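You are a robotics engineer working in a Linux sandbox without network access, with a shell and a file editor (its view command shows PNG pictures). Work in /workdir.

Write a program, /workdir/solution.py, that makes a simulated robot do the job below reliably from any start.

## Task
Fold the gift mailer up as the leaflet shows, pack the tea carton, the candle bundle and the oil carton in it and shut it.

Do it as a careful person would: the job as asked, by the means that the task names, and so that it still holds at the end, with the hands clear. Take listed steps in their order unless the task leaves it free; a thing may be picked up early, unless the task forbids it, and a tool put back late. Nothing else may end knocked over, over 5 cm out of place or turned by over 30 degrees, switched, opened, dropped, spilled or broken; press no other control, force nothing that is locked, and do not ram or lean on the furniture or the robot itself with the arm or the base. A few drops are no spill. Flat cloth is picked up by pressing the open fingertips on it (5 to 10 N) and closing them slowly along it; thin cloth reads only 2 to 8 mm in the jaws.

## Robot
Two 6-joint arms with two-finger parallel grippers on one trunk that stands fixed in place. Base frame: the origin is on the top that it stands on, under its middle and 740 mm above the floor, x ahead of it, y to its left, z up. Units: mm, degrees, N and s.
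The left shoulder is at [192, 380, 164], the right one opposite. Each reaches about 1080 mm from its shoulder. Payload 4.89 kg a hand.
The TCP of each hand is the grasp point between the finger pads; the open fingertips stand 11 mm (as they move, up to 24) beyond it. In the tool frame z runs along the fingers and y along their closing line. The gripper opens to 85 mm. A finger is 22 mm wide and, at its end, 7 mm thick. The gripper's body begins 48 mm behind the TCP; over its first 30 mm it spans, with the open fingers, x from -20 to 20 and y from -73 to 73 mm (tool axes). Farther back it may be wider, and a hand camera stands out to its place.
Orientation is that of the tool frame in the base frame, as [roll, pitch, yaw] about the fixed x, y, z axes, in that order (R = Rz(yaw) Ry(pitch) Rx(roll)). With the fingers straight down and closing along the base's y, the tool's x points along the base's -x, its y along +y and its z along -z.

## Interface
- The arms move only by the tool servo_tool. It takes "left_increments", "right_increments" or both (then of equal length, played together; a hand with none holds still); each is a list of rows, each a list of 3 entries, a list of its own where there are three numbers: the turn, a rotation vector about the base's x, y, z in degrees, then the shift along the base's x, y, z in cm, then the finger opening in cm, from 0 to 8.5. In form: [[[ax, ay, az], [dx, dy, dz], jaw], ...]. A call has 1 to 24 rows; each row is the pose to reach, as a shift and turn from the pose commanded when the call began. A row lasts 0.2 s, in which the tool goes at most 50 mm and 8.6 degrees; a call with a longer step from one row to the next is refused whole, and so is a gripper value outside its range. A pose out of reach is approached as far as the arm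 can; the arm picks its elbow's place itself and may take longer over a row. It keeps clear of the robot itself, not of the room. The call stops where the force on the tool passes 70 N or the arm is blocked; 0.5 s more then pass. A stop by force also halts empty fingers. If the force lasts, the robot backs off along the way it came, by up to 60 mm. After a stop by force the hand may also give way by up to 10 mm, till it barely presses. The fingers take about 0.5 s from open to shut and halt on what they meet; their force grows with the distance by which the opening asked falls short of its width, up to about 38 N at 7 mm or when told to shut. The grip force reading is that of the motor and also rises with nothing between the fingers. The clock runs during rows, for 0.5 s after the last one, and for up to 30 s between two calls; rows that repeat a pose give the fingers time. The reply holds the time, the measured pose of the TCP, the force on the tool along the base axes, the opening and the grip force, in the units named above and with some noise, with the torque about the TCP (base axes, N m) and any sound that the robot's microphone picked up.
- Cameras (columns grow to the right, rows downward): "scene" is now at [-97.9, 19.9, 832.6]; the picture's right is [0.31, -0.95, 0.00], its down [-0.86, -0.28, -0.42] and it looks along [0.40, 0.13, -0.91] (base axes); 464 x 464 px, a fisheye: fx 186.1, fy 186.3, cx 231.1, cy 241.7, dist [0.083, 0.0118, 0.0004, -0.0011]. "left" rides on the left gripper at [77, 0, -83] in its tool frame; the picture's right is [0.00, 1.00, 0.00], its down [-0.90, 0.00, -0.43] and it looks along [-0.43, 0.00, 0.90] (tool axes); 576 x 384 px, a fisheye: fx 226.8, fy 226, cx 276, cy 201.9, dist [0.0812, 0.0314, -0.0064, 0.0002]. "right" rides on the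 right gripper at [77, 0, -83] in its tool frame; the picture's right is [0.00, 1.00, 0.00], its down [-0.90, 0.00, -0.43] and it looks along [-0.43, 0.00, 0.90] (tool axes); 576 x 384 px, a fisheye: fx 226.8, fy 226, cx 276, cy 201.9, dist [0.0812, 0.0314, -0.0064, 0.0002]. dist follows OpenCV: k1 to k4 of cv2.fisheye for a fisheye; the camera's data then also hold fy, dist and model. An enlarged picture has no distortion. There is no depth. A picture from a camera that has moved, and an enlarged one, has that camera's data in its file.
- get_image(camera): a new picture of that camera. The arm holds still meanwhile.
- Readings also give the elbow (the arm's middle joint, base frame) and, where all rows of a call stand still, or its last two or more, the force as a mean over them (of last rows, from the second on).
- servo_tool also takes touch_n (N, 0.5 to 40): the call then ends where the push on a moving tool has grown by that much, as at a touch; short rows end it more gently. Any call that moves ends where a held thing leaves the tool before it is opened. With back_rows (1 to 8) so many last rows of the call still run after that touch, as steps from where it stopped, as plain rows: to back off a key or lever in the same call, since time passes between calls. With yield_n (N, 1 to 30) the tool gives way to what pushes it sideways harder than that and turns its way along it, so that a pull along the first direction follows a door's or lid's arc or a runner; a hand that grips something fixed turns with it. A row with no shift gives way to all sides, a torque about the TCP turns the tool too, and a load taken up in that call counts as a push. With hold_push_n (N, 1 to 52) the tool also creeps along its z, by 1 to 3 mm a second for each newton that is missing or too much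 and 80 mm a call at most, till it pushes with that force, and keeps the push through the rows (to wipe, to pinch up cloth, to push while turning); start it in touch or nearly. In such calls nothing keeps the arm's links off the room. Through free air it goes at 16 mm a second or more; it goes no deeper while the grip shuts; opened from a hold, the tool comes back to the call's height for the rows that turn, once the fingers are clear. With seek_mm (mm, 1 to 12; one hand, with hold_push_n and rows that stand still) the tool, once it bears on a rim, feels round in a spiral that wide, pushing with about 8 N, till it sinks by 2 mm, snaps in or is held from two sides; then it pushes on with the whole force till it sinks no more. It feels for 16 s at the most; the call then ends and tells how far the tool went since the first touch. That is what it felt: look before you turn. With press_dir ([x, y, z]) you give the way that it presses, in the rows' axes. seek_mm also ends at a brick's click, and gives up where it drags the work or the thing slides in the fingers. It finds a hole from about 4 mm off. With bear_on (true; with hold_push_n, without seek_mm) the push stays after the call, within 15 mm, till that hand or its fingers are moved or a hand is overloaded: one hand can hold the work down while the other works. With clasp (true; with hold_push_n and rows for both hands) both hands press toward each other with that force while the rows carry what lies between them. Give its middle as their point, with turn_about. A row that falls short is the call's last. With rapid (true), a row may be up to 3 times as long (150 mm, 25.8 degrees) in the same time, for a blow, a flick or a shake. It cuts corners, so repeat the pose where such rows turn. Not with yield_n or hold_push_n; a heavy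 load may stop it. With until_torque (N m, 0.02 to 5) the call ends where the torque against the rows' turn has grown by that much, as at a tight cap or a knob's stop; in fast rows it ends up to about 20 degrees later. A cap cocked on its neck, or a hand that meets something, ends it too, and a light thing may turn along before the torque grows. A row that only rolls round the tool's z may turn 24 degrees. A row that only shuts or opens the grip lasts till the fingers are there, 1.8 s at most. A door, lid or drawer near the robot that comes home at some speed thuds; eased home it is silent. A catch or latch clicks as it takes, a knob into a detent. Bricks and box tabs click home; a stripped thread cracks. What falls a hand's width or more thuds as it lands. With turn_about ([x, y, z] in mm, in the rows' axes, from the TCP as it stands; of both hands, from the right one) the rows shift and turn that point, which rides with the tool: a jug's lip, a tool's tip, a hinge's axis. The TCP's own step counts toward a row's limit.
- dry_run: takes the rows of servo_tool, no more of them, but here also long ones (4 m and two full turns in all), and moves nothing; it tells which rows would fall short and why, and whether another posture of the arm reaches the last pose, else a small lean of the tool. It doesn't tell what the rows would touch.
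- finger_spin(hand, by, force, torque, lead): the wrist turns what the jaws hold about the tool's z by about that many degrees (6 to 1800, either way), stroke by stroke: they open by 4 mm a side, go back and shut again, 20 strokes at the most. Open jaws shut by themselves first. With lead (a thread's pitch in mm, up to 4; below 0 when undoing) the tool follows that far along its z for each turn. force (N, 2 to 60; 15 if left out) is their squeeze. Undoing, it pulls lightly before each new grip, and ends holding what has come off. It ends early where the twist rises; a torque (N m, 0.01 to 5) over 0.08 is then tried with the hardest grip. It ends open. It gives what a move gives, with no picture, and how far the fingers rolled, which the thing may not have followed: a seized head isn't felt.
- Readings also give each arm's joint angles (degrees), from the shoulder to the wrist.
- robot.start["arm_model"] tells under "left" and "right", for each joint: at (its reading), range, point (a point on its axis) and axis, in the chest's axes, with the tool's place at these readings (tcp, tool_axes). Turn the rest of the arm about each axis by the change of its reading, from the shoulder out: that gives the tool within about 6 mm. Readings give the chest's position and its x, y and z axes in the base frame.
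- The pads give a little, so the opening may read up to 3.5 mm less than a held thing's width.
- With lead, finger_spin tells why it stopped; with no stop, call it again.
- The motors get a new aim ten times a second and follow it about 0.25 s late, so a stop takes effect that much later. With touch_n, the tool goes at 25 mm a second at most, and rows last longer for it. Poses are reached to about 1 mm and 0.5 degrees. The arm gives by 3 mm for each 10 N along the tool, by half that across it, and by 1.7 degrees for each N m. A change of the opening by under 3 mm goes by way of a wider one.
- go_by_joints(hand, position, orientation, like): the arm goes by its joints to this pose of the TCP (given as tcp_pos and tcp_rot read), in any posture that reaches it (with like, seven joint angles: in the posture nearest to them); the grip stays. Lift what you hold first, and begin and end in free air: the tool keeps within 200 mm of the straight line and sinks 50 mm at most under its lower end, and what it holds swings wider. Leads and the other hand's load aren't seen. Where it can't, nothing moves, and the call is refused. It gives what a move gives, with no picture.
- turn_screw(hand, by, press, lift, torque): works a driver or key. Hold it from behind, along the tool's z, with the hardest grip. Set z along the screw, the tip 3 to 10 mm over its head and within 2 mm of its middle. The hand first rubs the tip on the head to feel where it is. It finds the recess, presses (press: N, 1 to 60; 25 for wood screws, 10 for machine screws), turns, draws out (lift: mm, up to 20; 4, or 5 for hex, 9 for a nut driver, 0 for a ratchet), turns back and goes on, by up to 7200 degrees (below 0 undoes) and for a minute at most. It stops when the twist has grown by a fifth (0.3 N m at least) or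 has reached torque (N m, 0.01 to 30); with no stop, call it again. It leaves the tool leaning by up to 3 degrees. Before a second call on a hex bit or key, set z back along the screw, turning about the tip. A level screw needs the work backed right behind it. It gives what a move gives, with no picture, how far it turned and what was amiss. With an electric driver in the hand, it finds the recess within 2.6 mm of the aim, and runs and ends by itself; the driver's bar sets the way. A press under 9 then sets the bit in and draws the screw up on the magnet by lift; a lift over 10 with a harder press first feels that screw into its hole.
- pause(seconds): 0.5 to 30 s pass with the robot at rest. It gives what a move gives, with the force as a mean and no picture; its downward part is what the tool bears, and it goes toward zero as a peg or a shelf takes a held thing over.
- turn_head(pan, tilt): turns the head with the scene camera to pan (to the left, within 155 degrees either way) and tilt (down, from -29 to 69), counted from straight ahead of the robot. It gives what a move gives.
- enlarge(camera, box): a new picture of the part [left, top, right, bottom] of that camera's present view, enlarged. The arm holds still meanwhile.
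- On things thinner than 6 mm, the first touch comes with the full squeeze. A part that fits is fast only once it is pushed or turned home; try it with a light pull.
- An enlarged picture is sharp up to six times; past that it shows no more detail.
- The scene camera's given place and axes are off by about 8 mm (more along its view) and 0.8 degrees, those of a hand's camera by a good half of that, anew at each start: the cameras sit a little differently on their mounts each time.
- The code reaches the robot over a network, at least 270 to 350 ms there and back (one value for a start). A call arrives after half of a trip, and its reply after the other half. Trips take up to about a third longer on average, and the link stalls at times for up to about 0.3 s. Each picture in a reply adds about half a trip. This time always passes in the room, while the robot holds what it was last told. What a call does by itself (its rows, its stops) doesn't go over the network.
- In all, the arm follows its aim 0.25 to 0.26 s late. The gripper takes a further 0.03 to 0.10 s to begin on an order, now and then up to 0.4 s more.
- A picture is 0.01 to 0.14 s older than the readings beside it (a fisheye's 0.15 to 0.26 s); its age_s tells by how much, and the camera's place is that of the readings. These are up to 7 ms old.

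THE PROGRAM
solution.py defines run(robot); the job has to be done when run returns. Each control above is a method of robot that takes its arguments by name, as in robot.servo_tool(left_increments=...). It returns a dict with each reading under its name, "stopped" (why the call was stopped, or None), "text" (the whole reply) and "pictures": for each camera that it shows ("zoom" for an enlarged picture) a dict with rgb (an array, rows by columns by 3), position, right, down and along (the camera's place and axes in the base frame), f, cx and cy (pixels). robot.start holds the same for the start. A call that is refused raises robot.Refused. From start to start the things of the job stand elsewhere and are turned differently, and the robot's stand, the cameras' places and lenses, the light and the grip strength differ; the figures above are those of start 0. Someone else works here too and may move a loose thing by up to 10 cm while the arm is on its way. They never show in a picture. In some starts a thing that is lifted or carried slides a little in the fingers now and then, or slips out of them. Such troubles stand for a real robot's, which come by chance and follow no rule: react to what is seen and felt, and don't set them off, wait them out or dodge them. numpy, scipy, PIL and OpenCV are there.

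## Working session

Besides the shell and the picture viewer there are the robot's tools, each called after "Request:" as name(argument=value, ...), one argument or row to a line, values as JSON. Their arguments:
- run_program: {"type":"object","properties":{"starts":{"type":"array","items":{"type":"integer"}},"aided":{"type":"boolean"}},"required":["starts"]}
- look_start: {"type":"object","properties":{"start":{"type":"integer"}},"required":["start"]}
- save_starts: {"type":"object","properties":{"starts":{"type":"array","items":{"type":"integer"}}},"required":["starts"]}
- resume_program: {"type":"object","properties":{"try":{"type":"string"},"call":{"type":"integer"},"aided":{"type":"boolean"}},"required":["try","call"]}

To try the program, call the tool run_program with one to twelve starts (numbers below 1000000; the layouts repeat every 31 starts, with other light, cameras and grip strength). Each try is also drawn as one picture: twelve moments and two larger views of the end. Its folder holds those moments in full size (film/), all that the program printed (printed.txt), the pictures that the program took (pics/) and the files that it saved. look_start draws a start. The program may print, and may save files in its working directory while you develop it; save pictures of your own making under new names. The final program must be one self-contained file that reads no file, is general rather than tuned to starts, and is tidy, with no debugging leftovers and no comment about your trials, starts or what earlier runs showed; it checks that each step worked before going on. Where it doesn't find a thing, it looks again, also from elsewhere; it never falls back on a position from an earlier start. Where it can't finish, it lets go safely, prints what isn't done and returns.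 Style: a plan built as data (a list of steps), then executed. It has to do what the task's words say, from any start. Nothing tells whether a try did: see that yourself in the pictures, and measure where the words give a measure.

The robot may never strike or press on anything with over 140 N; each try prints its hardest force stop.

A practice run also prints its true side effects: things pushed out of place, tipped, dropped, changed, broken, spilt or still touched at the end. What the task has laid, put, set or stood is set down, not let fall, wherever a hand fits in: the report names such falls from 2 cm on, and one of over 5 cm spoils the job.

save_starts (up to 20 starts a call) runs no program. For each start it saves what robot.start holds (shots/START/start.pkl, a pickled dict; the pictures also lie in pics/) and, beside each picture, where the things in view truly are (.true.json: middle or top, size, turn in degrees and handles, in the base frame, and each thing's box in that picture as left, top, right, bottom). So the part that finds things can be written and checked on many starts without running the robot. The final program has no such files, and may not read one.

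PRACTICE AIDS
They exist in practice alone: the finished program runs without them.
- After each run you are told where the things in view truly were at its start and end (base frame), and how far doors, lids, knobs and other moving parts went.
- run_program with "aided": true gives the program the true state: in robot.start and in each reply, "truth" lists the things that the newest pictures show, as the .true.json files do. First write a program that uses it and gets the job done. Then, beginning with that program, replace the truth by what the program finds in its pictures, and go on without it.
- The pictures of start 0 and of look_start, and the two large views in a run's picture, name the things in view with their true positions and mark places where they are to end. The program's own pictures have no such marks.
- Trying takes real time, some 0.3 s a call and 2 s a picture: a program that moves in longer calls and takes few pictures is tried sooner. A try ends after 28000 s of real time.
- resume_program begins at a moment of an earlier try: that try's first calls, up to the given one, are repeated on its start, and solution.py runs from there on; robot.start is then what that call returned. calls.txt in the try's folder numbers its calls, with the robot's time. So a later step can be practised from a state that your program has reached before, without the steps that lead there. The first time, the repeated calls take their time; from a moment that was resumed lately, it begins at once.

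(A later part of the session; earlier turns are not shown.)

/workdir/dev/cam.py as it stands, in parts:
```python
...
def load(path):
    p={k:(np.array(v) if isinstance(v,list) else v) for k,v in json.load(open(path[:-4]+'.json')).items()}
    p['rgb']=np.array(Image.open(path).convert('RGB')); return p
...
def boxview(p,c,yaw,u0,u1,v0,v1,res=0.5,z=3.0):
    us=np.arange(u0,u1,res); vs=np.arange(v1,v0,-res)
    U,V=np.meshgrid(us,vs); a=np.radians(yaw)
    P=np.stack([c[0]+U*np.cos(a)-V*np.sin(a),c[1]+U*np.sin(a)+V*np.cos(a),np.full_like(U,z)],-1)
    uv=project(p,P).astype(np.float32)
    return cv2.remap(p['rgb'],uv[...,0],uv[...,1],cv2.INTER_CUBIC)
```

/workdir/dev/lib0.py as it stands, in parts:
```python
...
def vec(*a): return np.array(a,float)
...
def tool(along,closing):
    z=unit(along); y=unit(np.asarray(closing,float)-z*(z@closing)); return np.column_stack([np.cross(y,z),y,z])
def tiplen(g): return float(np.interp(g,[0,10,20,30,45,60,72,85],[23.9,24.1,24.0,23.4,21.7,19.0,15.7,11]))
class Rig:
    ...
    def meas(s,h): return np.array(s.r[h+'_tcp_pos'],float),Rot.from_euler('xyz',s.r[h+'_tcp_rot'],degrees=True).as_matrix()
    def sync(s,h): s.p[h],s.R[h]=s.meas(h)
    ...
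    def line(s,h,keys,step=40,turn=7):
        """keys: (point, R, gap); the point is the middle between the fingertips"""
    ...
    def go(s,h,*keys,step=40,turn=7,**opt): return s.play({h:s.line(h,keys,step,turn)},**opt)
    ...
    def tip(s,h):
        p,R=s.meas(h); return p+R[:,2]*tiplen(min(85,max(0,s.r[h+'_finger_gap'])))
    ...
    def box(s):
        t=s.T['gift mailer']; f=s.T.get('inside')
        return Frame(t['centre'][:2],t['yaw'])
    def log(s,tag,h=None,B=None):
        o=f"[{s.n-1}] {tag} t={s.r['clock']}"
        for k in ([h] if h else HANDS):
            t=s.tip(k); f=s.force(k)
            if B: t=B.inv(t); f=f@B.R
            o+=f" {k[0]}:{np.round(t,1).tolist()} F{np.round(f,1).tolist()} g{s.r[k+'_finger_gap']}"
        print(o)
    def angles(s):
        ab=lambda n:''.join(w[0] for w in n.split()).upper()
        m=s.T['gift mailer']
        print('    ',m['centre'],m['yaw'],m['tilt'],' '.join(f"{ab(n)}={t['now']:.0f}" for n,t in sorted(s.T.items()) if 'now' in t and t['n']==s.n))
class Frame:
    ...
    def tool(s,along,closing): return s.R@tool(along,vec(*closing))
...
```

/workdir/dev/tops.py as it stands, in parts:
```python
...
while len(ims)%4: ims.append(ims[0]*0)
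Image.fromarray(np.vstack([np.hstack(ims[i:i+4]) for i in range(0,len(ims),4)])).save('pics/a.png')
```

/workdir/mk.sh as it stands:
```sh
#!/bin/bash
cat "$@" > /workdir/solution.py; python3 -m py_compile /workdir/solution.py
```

Request:
resume_program(
  try="013_start0",
  call=20,
  aided=true,
)

```text
start 0: the program ran to its end; ended at 157 s after 24 calls; force stops 0; side effects: gift is still touched; picture: runs/014_start0/film.png
truly, at the start (base frame, mm): gift mailer middle [206.0, 221.0, 2.0], turned 106.0 degrees; tea carton middle [333.0, 618.0, 18.0], turned -91.0 degrees; gift mailer inside top [202.0, 220.0, 3.0], turned 106.0 degrees; candle bundle middle [173.0, 625.0, 18.0], turned -96.0 degrees; oil carton middle [253.0, 622.0, 20.0], turned -91.0 degrees; order board middle [248.0, 622.0, 4.0], turned -93.0 degrees; gift mailer left front ear middle [330.0, 128.0, 2.0], turned to -0.0 degrees (shut 90.0, open 0.0); gift mailer left inner wall middle [262.0, 22.0, 2.0], turned to 0.0 degrees (shut 90.0, open 0.0); gift mailer left wall top middle [252.0, 57.0, 2.0], turned to 0.0 degrees (shut 90.0, open 0.0); gift mailer left outer wall middle [242.0, 93.0, 2.0], turned to 0.0 degrees (shut 90.0, open 0.0); gift mailer front wall middle [297.0, 247.0, 2.0], turned to 0.0 degrees (shut 90.0, open 0.0)
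truly, at the end (base frame, mm): gift mailer middle [280.0, 63.0, 2.0], turned 95.0 degrees; gift mailer inside top [276.0, 63.0, 3.0], turned 95.0 degrees; candle bundle middle [173.0, 625.0, 18.0], turned -96.0 degrees; oil carton middle [253.0, 622.0, 20.0], turned -91.0 degrees; gift mailer left inner wall middle [296.0, -103.0, 36.0], turned to 90.1 degrees (shut 90.0, open 0.0); gift mailer right outer wall middle [268.0, 195.0, 2.0], turned to 0.1 degrees (shut 90.0, open 0.0); gift mailer left wall top middle [296.0, -106.0, 2.0], turned to 9.6 degrees (shut 90.0, open 0.0); gift mailer right wall top middle [265.0, 233.0, 2.0], turned to -0.0 degrees (shut 90.0, open 0.0); gift mailer left outer wall middle [293.0, -69.0, 2.0], turned to 0.0 degrees (shut 90.0, open 0.0); gift mailer right front ear middle [363.0, 194.0, 2.0], turned to 0.0 degrees (shut 90.0, open 0.0); gift mailer right back ear middle [176.0, 177.0, 2.0], turned to 0.0 degrees (shut 90.0, open 0.0); gift mailer front wall middle [375.0, 72.0, 2.0], turned to 0.1 degrees (shut 90.0, open 0.0); gift mailer back wall middle [185.0, 55.0, 2.0], turned to 0.0 degrees (shut 90.0, open 0.0); gift mailer right inner wall middle [262.0, 269.0, 2.0], turned to -0.0 degrees (shut 90.0, open 0.0); gift mailer left back ear middle [198.0, -67.0, 2.0], turned to 0.0 degrees (shut 90.0, open 0.0); gift mailer left front ear middle [385.0, -50.0, 2.0], turned to 0.0 degrees (shut 90.0, open 0.0)
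truly, parts that move: gift mailer left front ear turns from 90 (shut) to 0 (open) degrees: -0 at the start, -0 to -0 on the way, 0 at the end; gift mailer left inner wall turns from 90 (shut) to 0 (open) degrees: 0 at the start, 0 to 154.7 on the way, 90.1 at the end; gift mailer left wall top turns from 90 (shut) to 0 (open) degrees: 0 at the start, -0.2 to 25.5 on the way, 9.6 at the end; gift mailer left outer wall turns from 90 (shut) to 0 (open) degrees: 0 at the start, -0.1 to 5.3 on the way, 0 at the end; gift mailer front wall turns from 90 (shut) to 0 (open) degrees: 0 at the start, 0 to 0.1 on the way, 0.1 at the end; gift mailer right outer wall turns from 90 (shut) to 0 (open) degrees: 0 at the start, 0 to 0.1 on the way, 0.1 at the end; gift mailer right wall top turns from 90 (shut) to 0 (open) degrees: 0 at the start, 0 to 0 on the way, -0 at the end; gift mailer right front ear turns from 90 (shut) to 0 (open) degrees: 0 at the start, 0 to 0 on the way, 0 at the end
 L=-0 RBE=0 RFE=0 RIW=0 RLW=0 ROW=0 RWT=0
[10] rel t=74.5 r:[-216.2, 1.0, 18.7] F[-0.3, 0.4, -0.1] g0.0
     [280.0, 64.0, 2.0] 95.0 0 BW=0 FW=0 LBE=0 LFE=0 LIW=46 LOW=1 LWT=4 L=-0 RBE=0 RFE=0 RIW=0 RLW=0 ROW=0 RWT=0
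[11] to 130 t=78.0 r:[-150.9, 0.3, 36.3] F[-2.0, -1.0, 0.9] g0.0
     [280.0, 64.0, 2.0] 95.0 0 BW=0 FW=0 LBE=0 LFE=0 LIW=117 LLW=0 LOW=4 LWT=12 RBE=0 RFE=0 RIW=0 RLW=0 ROW=0 RWT=0
[12] rel t=81.5 r:[-215.7, 0.3, 18.7] F[-1.0, -0.3, -0.2] g0.0
     [280.0, 64.0, 2.0] 95.0 0 BW=0 FW=0 LBE=0 LFE=0 LIW=59 LOW=1 LWT=4 L=-0 RBE=0 RFE=0 RIW=0 RLW=0 ROW=0 RWT=0
[13] to 150 t=85.6 r:[-141.0, 0.3, 26.2] F[-1.8, 0.6, 1.4] g0.0
     [280.0, 64.0, 2.0] 95.0 0 BW=0 FW=0 LBE=0 LFE=0 LIW=137 LLW=0 LOW=-0 LWT=11 RBE=0 RFE=0 RIW=0 RLW=0 ROW=0 RWT=0
[14] rel t=89.7 r:[-215.9, 0.4, 18.1] F[0.4, 0.4, -0.3] g0.0
     [280.0, 64.0, 2.0] 95.0 0 BW=0 FW=0 LBE=0 LFE=0 LIW=70 LOW=1 LWT=4 L=-0 RBE=0 RFE=0 RIW=0 RLW=0 ROW=0 RWT=0
[15] to 150 t=93.8 r:[-140.7, 0.8, 26.1] F[-0.8, 1.2, 1.1] g0.0
     [280.0, 64.0, 2.0] 95.0 0 BW=0 FW=0 LBE=0 LFE=0 LIW=139 LLW=0 LOW=-0 LWT=10 RBE=0 RFE=0 RIW=-0 RLW=0 ROW=0 RWT=0
[16] rel t=97.9 r:[-217.3, 0.6, 17.7] F[-0.7, -0.1, -0.4] g0.0
     [280.0, 64.0, 2.0] 95.0 0 BW=0 FW=0 LBE=0 LFE=0 LIW=75 LOW=0 LWT=4 L=-0 RBE=0 RFE=0 RIW=-0 RLW=0 ROW=0 RWT=0
[17] to 150 t=102.0 r:[-140.4, 0.1, 24.9] F[-0.2, -1.0, 1.5] g0.0
     [280.0, 64.0, 2.0] 95.0 0 BW=0 FW=0 LBE=0 LFE=0 LIW=140 LLW=0 LOW=-0 LWT=10 RBE=0 RFE=0 RIW=-0 RLW=0 ROW=0 RWT=0
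[ 0.3 -0.7  2.1]
[19] rel t=117.0 r:[-215.9, 1.0, 18.6] F[-0.5, 0.7, 0.9] g0.0
     [280.0, 63.0, 2.0] 95.0 0 BW=0 FW=0 LBE=0 LFE=0 LIW=83 LOW=0 LWT=4 L=-0 RBE=0 RFE=0 RIW=-0 RLW=0 ROW=0 RWT=0
[20] to 165 t=121.5 r:[-137.0, -0.0, 14.6] F[0.3, 0.8, 1.5] g0.0
     [280.0, 63.0, 2.0] 95.0 0 BW=0 FW=0 LBE=0 LFE=0 LIW=155 LLW=0 LOW=-0 LWT=10 RBE=0 RFE=0 RIW=-0 RLW=0 ROW=0 RWT=0
[21] rel t=126.0 r:[-215.7, 0.6, 17.6] F[-0.2, 0.0, 0.8] g0.0
     [280.0, 63.0, 2.0] 95.0 0 BW=0 FW=0 LBE=0 LFE=0 LIW=87 LOW=0 LWT=4 L=-0 RBE=0 RFE=0 RIW=-0 RLW=0 ROW=0 RWT=0
[22] to 178 t=131.0 r:[-120.3, -0.5, 6.7] F[-0.8, 1.2, 2.9] g0.0
     [280.0, 63.0, 2.0] 95.0 0 BW=0 FW=0 LBE=0 LFE=0 LIW=154 LLW=0 LOW=-0 LWT=26 RBE=0 RFE=0 RIW=-0 RLW=0 ROW=0 RWT=0
[23] rel t=136.1 r:[-216.4, 0.1, 17.7] F[1.1, -0.1, 0.0] g0.0
     [280.0, 63.0, 2.0] 95.0 0 BW=0 FW=0 LBE=0 LFE=0 LIW=90 LOW=0 LWT=10 L=-0 RBE=0 RFE=0 RIW=-0 RLW=0 ROW=0 RWT=0
     [280.0, 63.0, 2.0] 95.0 0 BW=0 FW=0 LBE=0 LFE=0 LIW=90 LOW=0 LWT=10 L=-0 RBE=0 RFE=0 RIW=-0 RLW=0 ROW=0 RWT=-0
```

```bash
cd /workdir; cat > p.sh <<'E'
#!/bin/bash
# print the newest run's output, without parts at rest
d=${1:-$(ls -d /workdir/runs/* | sort -t/ -k4 -n | tail -1)}
sed -E 's/ [A-Z]+=-?0\b//g' $d/printed.txt | awk '/^     \[/{printf " |%s\n",substr($0,5); n=0; next}{if(n)printf "\n"; printf "%s",$0; n=1}END{print ""}'
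E
chmod +x p.sh; ./p.sh | head -12
```

```text
[1] rel t=43.0 r:[-217.9, 0.6, 16.5] F[-0.7, 0.2, -0.5] g0.0 | [280.0, 64.0, 2.0] 95.0 0 LIW=39 LOW=1 LWT=4
[2] to 90 t=45.5 r:[-179.6, 0.9, 41.4] F[-1.1, -0.0, 0.6] g0.0 | [280.0, 64.0, 2.0] 95.0 0 LIW=71 LOW=5 LWT=11
[3] rel t=47.9 r:[-218.2, 1.2, 16.4] F[0.2, -0.4, 0.0] g0.0 | [280.0, 64.0, 2.0] 95.0 0 LIW=39 LOW=1 LWT=4
[4] to 90 t=50.4 r:[-179.6, 0.6, 40.7] F[-2.1, -0.2, 0.0] g0.0 | [280.0, 64.0, 2.0] 95.0 0 LIW=72 LOW=5 LWT=11
[5] rel t=52.9 r:[-217.0, 0.5, 17.5] F[-0.4, -0.4, 0.7] g0.0 | [280.0, 64.0, 2.0] 95.0 0 LIW=39 LOW=1 LWT=4
[6] to 90 t=55.4 r:[-180.7, 0.1, 40.5] F[-1.7, -0.4, 0.2] g0.0 | [280.0, 64.0, 2.0] 95.0 0 LIW=71 LOW=5 LWT=11
[ 0.5 -1.5 -0.1]
[8] rel t=68.8 r:[-216.5, 1.5, 18.1] F[0.6, 0.8, -0.4] g0.0 | [280.0, 64.0, 2.0] 95.0 0 LIW=39 LOW=1 LWT=4
[9] to 110 t=71.6 r:[-164.5, 0.2, 40.5] F[-1.4, -0.8, 0.1] g0.0 | [280.0, 64.0, 2.0] 95.0 0 LIW=94 LOW=5 LWT=13
[10] rel t=74.5 r:[-216.2, 1.0, 18.7] F[-0.3, 0.4, -0.1] g0.0 | [280.0, 64.0, 2.0] 95.0 0 LIW=46 LOW=1 LWT=4
[11] to 130 t=78.0 r:[-150.9, 0.3, 36.3] F[-2.0, -1.0, 0.9] g0.0 | [280.0, 64.0, 2.0] 95.0 0 LIW=117 LOW=4 LWT=12
[12] rel t=81.5 r:[-215.7, 0.3, 18.7] F[-1.0, -0.3, -0.2] g0.0 | [280.0, 64.0, 2.0] 95.0 0 LIW=59 LOW=1 LWT=4
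```

```bash
cd /workdir; ls -ld --time-style=full-iso runs/* | awk '{print $7,$9}' | tail -8; ls -l --time-style=full-iso solution.py runs/014_start0 | awk '{print $7,$9}'
```

```text
19:25:09.047236417 runs/007_start0
19:26:18.263239337 runs/008_start0
19:28:10.183244057 runs/009_start0
19:29:16.375246849 runs/010_start0
19:30:37.723250280 runs/011_start0
19:35:32.283262705 runs/012_start0
19:38:01.555269001 runs/013_start0
19:41:55.335278861 runs/014_start0
19:39:04.525302917 solution.py
 
 
 
00:00:00.000000000 calls.txt
19:41:55.319278860 film
00:00:00.000000000 film.png
19:41:36.003278046 printed.txt
19:39:13.904838476 solution.py
```

```bash
cd /workdir; pip list 2>/dev/null | tail -n +3 | tr '\n' ' ' | tr -s ' '; cat > dev/geo.py <<'E'
import sys; sys.path.insert(0,'dev')
from cam import *
d='runs/006_start6/pics/'
res=0.25
acc=None
for n in ('011','012','013','015'):
    p=load(d+n+'_zoom.png')
    im=boxview(p,(107.3,-189),-84.7,-60,260,-140,320,res=res)
    acc=im if acc is None else np.where(acc.sum(2,keepdims=True)>30,acc,im)
im=acc[:, ::1].copy()
for u in range(-50,260,10):
    x=int((u+60)/res); cv2.line(im,(x,0),(x,15 if u%50 else im.shape[0]),(0,0,255),1)
    if u%50==0: cv2.putText(im,str(u),(x+3,35),0,0.6,(0,0,255),2)
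for v in range(-130,320,10):
    y=int((320-v)/res); cv2.line(im,(0,y),(15 if v%50 else im.shape[1],y),(0,0,255),1)
    if v%50==0: cv2.putText(im,str(v),(20,y-3),0,0.6,(0,0,255),2)
Image.fromarray(im).save('pics/a.png')
acc=None
for n in ('012','015'):
    p=load(d+n+'_zoom.png')
    im=boxview(p,(107.3,-189),-84.7,60,-260,-140,320,res=res) if 0 else boxview(p,(107.3,-189),-84.7,-260,60,-140,320,res=res)[:,::-1]
    acc=im if acc is None else np.where(acc.sum(2,keepdims=True)>30,acc,im)
im=acc.copy()
for u in range(-50,260,10):
    x=int((u+60)/res); cv2.line(im,(x,0),(x,15 if u%50 else im.shape[0]),(0,0,255),1)
    if u%50==0: cv2.putText(im,str(u),(x+3,35),0,0.6,(0,0,255),2)
for v in range(-130,320,10):
    y=int((320-v)/res); cv2.line(im,(0,y),(15 if v%50 else im.shape[1],y),(0,0,255),1)
    if v%50==0: cv2.putText(im,str(v),(20,y-3),0,0.6,(0,0,255),2)
Image.fromarray(im).save('pics/b.png')
E
python3 dev/geo.py
```

```text
(no output)
```

View /workdir/pics/b.png

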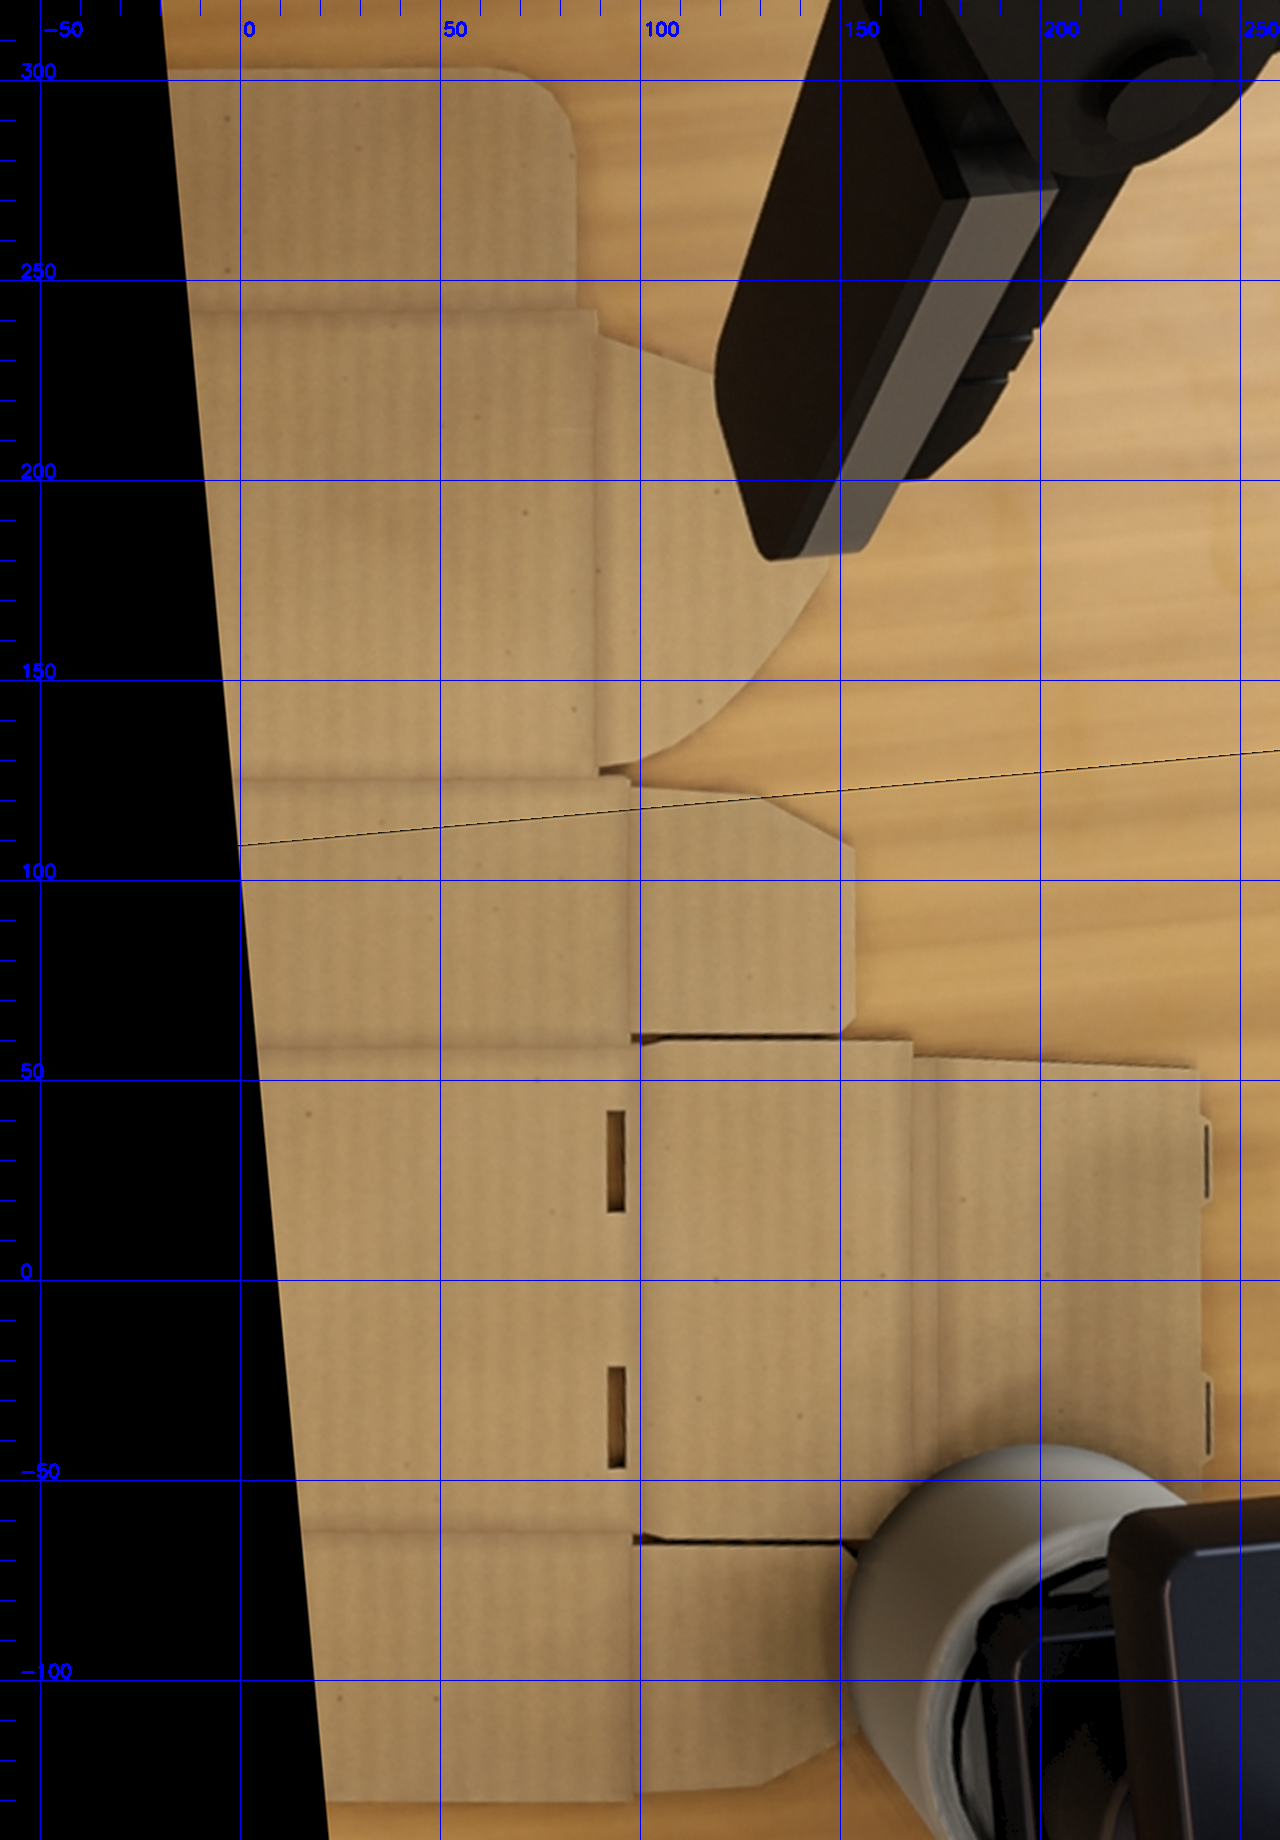

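```bash
cd /workdir; cat > dev/e1.py <<'E'
def run(robot):
    g=Rig(robot); h='right'
    robot.turn_head(pan=5,tilt=62)
    B=g.box(); U=-60
    R=B.tool(-Z,X)
    g.go(h,(B(-140,0,120),R,85),(B(-140,0,5),R,85))
    U=-140
    for (dx,dy,F,step) in ((20,-50,4,10),(20,-50,4,30),(20,-50,12,10),(20,-50,12,30),(10,-50,25,10)):
        g.go(h,(g.p[h]+g.R[h][:,2]*11,R,85),(g.p[h]+g.R[h][:,2]*11,R,85),hold_push_n=F); g.log('press',h); 
        g.sync(h); c0=g.box().c; p0=g.tip(h)
        g.go(h,(g.p[h]+g.R[h][:,2]*11+vec(dx,dy,0),R,85),step=step,hold_push_n=F); g.log('drag',h)
        print(F,step,g.box().c-c0,g.tip(h)-p0,g.box().yaw); g.sync(h)
    print(g.r['text'])
    p=g.tip(h); g.go(h,(p+60*Z,R,85))
    for it in range(3):
        B=g.box(); G=Frame((300,-50),110)
        if np.linalg.norm(B.c-G.c)<5 and abs(B.yaw-G.yaw)<2: break
        g.go(h,(B(0,0,30),B.tool(-Z,X),85),(B(0,0,4),B.tool(-Z,X),85)); g.go(h,(B(0,0,0),B.tool(-Z,X),85),step=2)
        g.go(h,(G(0,0,0),G.tool(-Z,X),85),step=10,turn=3); g.go(h,(G(0,0,30),G.tool(-Z,X),85)); g.angles()
    g.go(h,(G(-100,0,200),G.tool(-Z,X),85))
E
./mk.sh dev/lib0.py dev/e1.py
```

```text
(no output)
```

Request:
run_program(
  starts=[0],
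  aided=true,
)

```text
start 0: the program ran to its end; ended at 42 s after 26 calls; force stops 1, the hardest at 70 N; side effects: none; picture: runs/015_start0/film.png
truly, at the start (base frame, mm): gift mailer middle [206.0, 221.0, 2.0], turned 106.0 degrees; tea carton middle [333.0, 618.0, 18.0], turned -91.0 degrees; gift mailer inside top [202.0, 220.0, 3.0], turned 106.0 degrees; candle bundle middle [173.0, 625.0, 18.0], turned -96.0 degrees; oil carton middle [253.0, 622.0, 20.0], turned -91.0 degrees; order board middle [248.0, 622.0, 4.0], turned -93.0 degrees; gift mailer left front ear middle [330.0, 128.0, 2.0], turned to -0.0 degrees (shut 90.0, open 0.0); gift mailer left inner wall middle [262.0, 22.0, 2.0], turned to 0.0 degrees (shut 90.0, open 0.0); gift mailer left wall top middle [252.0, 57.0, 2.0], turned to 0.0 degrees (shut 90.0, open 0.0); gift mailer left outer wall middle [242.0, 93.0, 2.0], turned to 0.0 degrees (shut 90.0, open 0.0); gift mailer front wall middle [297.0, 247.0, 2.0], turned to 0.0 degrees (shut 90.0, open 0.0)
truly, at the end (base frame, mm): gift mailer middle [294.0, -32.0, 2.0], turned 102.0 degrees; tea carton middle [333.0, 618.0, 18.0], turned -91.0 degrees; gift mailer inside top [290.0, -33.0, 3.0], turned 102.0 degrees; candle bundle middle [173.0, 625.0, 18.0], turned -96.0 degrees; oil carton middle [253.0, 622.0, 20.0], turned -91.0 degrees; gift mailer left outer wall middle [321.0, -162.0, 2.0], turned to 0.0 degrees (shut 90.0, open 0.0); gift mailer left wall top middle [329.0, -198.0, 2.0], turned to -0.3 degrees (shut 90.0, open 0.0); gift mailer left front ear middle [411.0, -133.0, 2.0], turned to 0.2 degrees (shut 90.0, open 0.0); gift mailer left inner wall middle [336.0, -234.0,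 2.0], turned to 0.2 degrees (shut 90.0, open 0.0); gift mailer left back ear middle [227.0, -171.0, 2.0], turned to 0.3 degrees (shut 90.0, open 0.0); gift mailer front wall middle [387.0, -12.0, 2.0], turned to 0.1 degrees (shut 90.0, open 0.0); gift mailer back wall middle [200.0, -52.0, 2.0], turned to -0.0 degrees (shut 90.0, open 0.0); gift mailer left lid wing middle [131.0, -181.0, 2.0], turned to 0.2 degrees (shut 90.0, open 0.0); order board middle [248.0, 622.0, 4.0], turned -93.0 degrees; gift mailer lid middle [109.0, -71.0, 2.0], turned to 0.0 degrees (shut 90.0, open 0.0); gift mailer right outer wall middle [267.0, 98.0, 2.0], turned to 0.1 degrees (shut 90.0, open 0.0)
truly, parts that move: gift mailer left front ear turns from 90 (shut) to 0 (open) degrees: -0 at the start, -0 to 0.2 on the way, 0.2 at the end; gift mailer left inner wall turns from 90 (shut) to 0 (open) degrees: 0 at the start, 0 to 0.9 on the way, 0.2 at the end; gift mailer left wall top turns from 90 (shut) to 0 (open) degrees: 0 at the start, -0.8 to 0.3 on the way, -0.3 at the end; gift mailer left outer wall turns from 90 (shut) to 0 (open) degrees: 0 at the start, 0 to 0.2 on the way, 0 at the end; gift mailer front wall turns from 90 (shut) to 0 (open) degrees: 0 at the start, 0 to 0.1 on the way, 0.1 at the end; gift mailer left back ear turns from 90 (shut) to 0 (open) degrees: 0 at the start, 0 to 0.3 on the way, 0.3 at the end; gift mailer back wall turns from 90 (shut) to 0 (open) degrees: -0 at the start, -0 to -0 on the way, -0 at the end; gift mailer left lid wing turns from 90 (shut) to 0 (open) degrees: 0 at the start, 0 to 0.2 on the way, 0.2 at the end
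[2] press t=5.7 r:[243.9, 83.9, 3.3] F[1.2, 0.0, 0.2] g84.9
[3] drag t=7.8 r:[263.4, 33.7, 2.2] F[-2.0, 3.1, 4.0] g86.1
4 10 [  7. -14.   0.] [ 19.50249067 -50.23940038  -1.06357815] 105.0
[4] press t=9.1 r:[263.3, 33.5, 2.7] F[-1.4, -0.3, 4.5] g85.4
[5] drag t=10.3 r:[283.8, -16.7, 2.6] F[-0.4, 0.7, 4.2] g85.4
4 30 [ 12. -21.   0.] [ 20.47369307 -50.20789268  -0.10008377] 104.0
[6] press t=11.6 r:[283.4, -16.3, 1.8] F[-2.0, 1.1, 9.0] g85.8
[7] drag t=13.7 r:[304.1, -64.9, 2.0] F[-1.9, 4.0, 10.0] g85.8
12 10 [ 22. -40.   0.] [ 20.76423535 -48.54202393   0.2004691 ] 103.0
[8] press t=15.0 r:[304.5, -65.0, 2.4] F[-0.7, 4.8, 13.0] g85.8
[9] drag t=16.3 r:[323.5, -114.5, 2.3] F[-1.5, 4.0, 11.4] g85.8
12 30 [ 23. -42.   0.] [ 19.0839473  -49.5133053   -0.09998325] 101.0
[10] press t=17.6 r:[323.7, -114.0, 1.4] F[-4.5, 5.8, 22.4] g85.8
[11] drag t=19.8 r:[334.9, -162.1, 1.5] F[-3.8, 9.5, 25.1] g85.8
25 10 [ 15. -46.   0.] [ 11.19833518 -48.02090612   0.10072041] 100.0
clock: 19.8
left_tcp_pos: [309.9, 782.2, 269.8]
left_tcp_rot: [180.0, 0.0, 180.0]
left_wrist_force: [0.2, 1.1, -0.1]
left_torque: [-0.01, -0.02, 0.01]
left_finger_gap: 85.0
left_gripper_force: 0.0
left_joint angles: [-73.1, -9.0, 0.0, 109.5, 100.6, 90.0, -73.1]
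left_elbow: [48.7, 353.9, 586.1]
right_tcp_pos: [334.9, -162.2, 12.5]
right_tcp_rot: [179.3, 0.2, -164.3]
right_wrist_force: [-3.8, 9.5, 25.1]
right_torque: [1.16, 0.34, -0.04]
right_finger_gap: 85.8
right_gripper_force: 1.1
right_joint angles: [21.8, 5.8, 0.0, 142.3, 148.5, 89.3, 6.2]
right_elbow: [95.4, -395.8, 584.7]
right joints allow a turn about the tool's z of: [160.0, -180.0]
chest position: [0.0, -0.1, 164.0]
chest axes: [[1.0, 0.0, 0.0003], [0.0, 1.0, -0.0001], [-0.0003, 0.0001, 1.0]]
head pan, tilt: [5.0, 62.0]
STOP stopped in row 2 (right hand): the force on the tool passed its limit at 70 N (the reading
     [286.0, 54.0, 2.0] 99.0 0 BW=0 FW=0 LBE=0 LFE=0 LIW=0 LLW=0 LOW=0 LWT=-0 L=-0 RBE=0 ROW=0
     [291.0, -6.0, 2.0] 100.0 0 BW=0 FW=0 LBE=0 LFE=0 LIW=0 LOW=0 LWT=-0 L=-0 RBE=0 RFE=0 ROW=0
     [294.0, -32.0, 2.0] 102.0 0 BW=-0 FW=0 LBE=0 LFE=0 LIW=0 LOW=0 LWT=-0 RBE=0 RFE=0 ROW=0 RWT=0
```

```bash
cd /workdir; cat >> dev/lib0.py <<'E'
def here(g,h): return (g.p[h]+g.R[h][:,2]*tiplen(g.g[h]),g.R[h],g.g[h])
def press(g,h,F,bear=False,n=4):
    opt=dict(hold_push_n=F,press_dir=[0,0,-1])
    if bear: opt['bear_on']=True
    g.go(h,*[here(g,h)]*n,**opt)
    d=g.meas(h)[0]-g.p[h]; g.p[h]=g.p[h]+Z*(d[2]-F*0.3)
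E
cat > dev/e1.py <<'E'
def run(robot):
    g=Rig(robot); h='right'
    robot.turn_head(pan=5,tilt=62)
    G=Frame((300,-50),112)
    for it in range(3):
        B=g.box(); U=-50 if it==0 else 0
        if np.linalg.norm(B.c-G.c)<5 and abs(B.yaw-G.yaw)<2: break
        R=B.tool(-Z,Y)
        g.go(h,(B(U,0,60),R,85),(B(U,0,7),R,85))
        press(g,h,30); g.log('press',h,B); print(g.r[h+'_torque'])
        z=here(g,h)[0][2]
        g.go(h,(G(U,0,z),G.tool(-Z,Y),85),step=15,turn=3,hold_push_n=30); g.log('drag',h,G); print(g.r[h+'_torque'])
        g.go(h,(G(U,0,z+40),G.tool(-Z,Y),85)); g.angles(); g.log('up',h,G); g.sync(h)
    g.go(h,(G(-60,100,200),G.tool(-Z,Y),0))
E
./mk.sh dev/lib0.py dev/e1.py
```

```text
(no output)
```

Request:
run_program(
  starts=[0],
  aided=true,
)

```text
start 0: the program ran to its end; ended at 28 s after 14 calls; force stops 0; side effects: none; picture: runs/016_start0/film.png
truly, at the start (base frame, mm): gift mailer middle [206.0, 221.0, 2.0], turned 106.0 degrees; tea carton middle [333.0, 618.0, 18.0], turned -91.0 degrees; gift mailer inside top [202.0, 220.0, 3.0], turned 106.0 degrees; candle bundle middle [173.0, 625.0, 18.0], turned -96.0 degrees; oil carton middle [253.0, 622.0, 20.0], turned -91.0 degrees; order board middle [248.0, 622.0, 4.0], turned -93.0 degrees; gift mailer left front ear middle [330.0, 128.0, 2.0], turned to -0.0 degrees (shut 90.0, open 0.0); gift mailer left inner wall middle [262.0, 22.0, 2.0], turned to 0.0 degrees (shut 90.0, open 0.0); gift mailer left wall top middle [252.0, 57.0, 2.0], turned to 0.0 degrees (shut 90.0, open 0.0); gift mailer left outer wall middle [242.0, 93.0, 2.0], turned to 0.0 degrees (shut 90.0, open 0.0); gift mailer front wall middle [297.0, 247.0, 2.0], turned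 to 0.0 degrees (shut 90.0, open 0.0)
truly, at the end (base frame, mm): gift mailer middle [300.0, -43.0, 2.0], turned 110.0 degrees; tea carton middle [333.0, 618.0, 18.0], turned -91.0 degrees; gift mailer inside top [296.0, -44.0, 3.0], turned 110.0 degrees; candle bundle middle [173.0, 625.0, 18.0], turned -96.0 degrees; oil carton middle [253.0, 622.0, 20.0], turned -91.0 degrees; gift mailer left back ear middle [254.0, -190.0, 2.0], turned to 0.3 degrees (shut 90.0, open 0.0); gift mailer back wall middle [210.0, -76.0, 2.0], turned to 0.0 degrees (shut 90.0, open 0.0); gift mailer left lid wing middle [160.0, -214.0, 2.0], turned to 0.3 degrees (shut 90.0, open 0.0); gift mailer lid middle [122.0, -108.0, 2.0], turned to -0.0 degrees (shut 90.0, open 0.0); gift mailer left outer wall middle [346.0, -167.0, 2.0], turned to 0.3 degrees (shut 90.0, open 0.0); gift mailer left wall top middle [358.0, -202.0, 2.0], turned to -0.1 degrees (shut 90.0, open 0.0); gift mailer left inner wall middle [371.0, -237.0, 2.0], turned to -0.0 degrees (shut 90.0, open 0.0); gift mailer tuck flap middle [37.0, -139.0, 2.0], turned to 0.0 degrees (shut 90.0, open 0.0); gift mailer right back ear middle [169.0, 40.0, 2.0], turned to 0.5 degrees (shut 90.0, open 0.0); gift mailer left front ear middle [431.0, -125.0, 2.0], turned to 0.1 degrees (shut 90.0, open 0.0); gift mailer right lid wing middle [83.0, -3.0, 2.0], turned to 0.2 degrees (shut 90.0, open 0.0)
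truly, parts that move: gift mailer left front ear turns from 90 (shut) to 0 (open) degrees: -0 at the start, -0 to 0.1 on the way, 0.1 at the end; gift mailer left inner wall turns from 90 (shut) to 0 (open) degrees: 0 at the start, 0 to 0 on the way, -0 at the end; gift mailer left wall top turns from 90 (shut) to 0 (open) degrees: 0 at the start, -0.1 to 0 on the way, -0.1 at the end; gift mailer left outer wall turns from 90 (shut) to 0 (open) degrees: 0 at the start, 0 to 0.4 on the way, 0.3 at the end; gift mailer front wall turns from 90 (shut) to 0 (open) degrees: 0 at the start, 0 to 0.3 on the way, 0.3 at the end; gift mailer back wall turns from 90 (shut) to 0 (open) degrees: -0 at the start, -0 to 0.1 on the way, 0 at the end; gift mailer left back ear turns from 90 (shut) to 0 (open) degrees: 0 at the start, 0 to 0.3 on the way, 0.3 at the end; gift mailer right outer wall turns from 90 (shut) to 0 (open) degrees: 0 at the start, 0 to 0.3 on the way, 0.2 at the end
[2] press t=7.6 r:[-49.5, 1.3, 2.2] F[-4.5, 6.6, 29.1] g85.5
[-0.14, 0.15, -0.02]
[3] drag t=12.5 r:[-46.6, -0.1, -13.7] F[9.1, 0.7, 27.5] g88.0
[-0.16, 0.08, -0.02]
     [293.0, -12.0, 2.0] 110.0 0 BW=0 FW=0 LBE=0 LFE=0 LIW=-0 LLW=0 LOW=0 LWT=-0 L=-0 RBE=0 ROW=0
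[4] up t=13.7 r:[-50.7, -0.5, 17.0] F[0.3, -0.1, -1.1] g86.3
[6] press t=17.3 r:[2.1, 1.0, 2.1] F[-2.7, 6.2, 28.6] g85.5
[-0.16, 0.2, -0.04]
[7] drag t=18.9 r:[5.3, -0.7, -0.8] F[9.0, 0.1, 25.4] g87.8
[-0.05, 0.21, -0.09]
STOP stopped in row 1 (right hand): the held thing left the tool; the commanded pose is now the
     [298.0, -35.0, 2.0] 110.0 0 BW=0 FW=0 LBE=0 LFE=0 LOW=0 LWT=-0 L=-0 RBE=0 RFE=0 ROW=0 RWT=-0
[8] up t=20.3 r:[1.9, 2.3, 23.9] F[0.2, -0.1, -0.4] g85.2
[10] press t=23.4 r:[1.9, -0.4, 2.1] F[-3.8, 6.9, 27.5] g85.8
[-0.13, 0.3, 0.0]
[11] drag t=24.8 r:[5.2, -2.3, 0.9] F[7.6, 1.9, 23.1] g87.5
[0.04, 0.05, -0.21]
STOP stopped in row 1 (right hand): the held thing left the tool; the commanded pose is now the
     [300.0, -43.0, 2.0] 110.0 0 BW=0 FW=0 LBE=0 LFE=0 LOW=0 LWT=-0 L=-0 RBE=0 RFE=0 ROW=0 RWT=-0
[12] up t=26.0 r:[1.9, -0.3, 20.3] F[-1.1, 0.4, -0.1] g85.5
```

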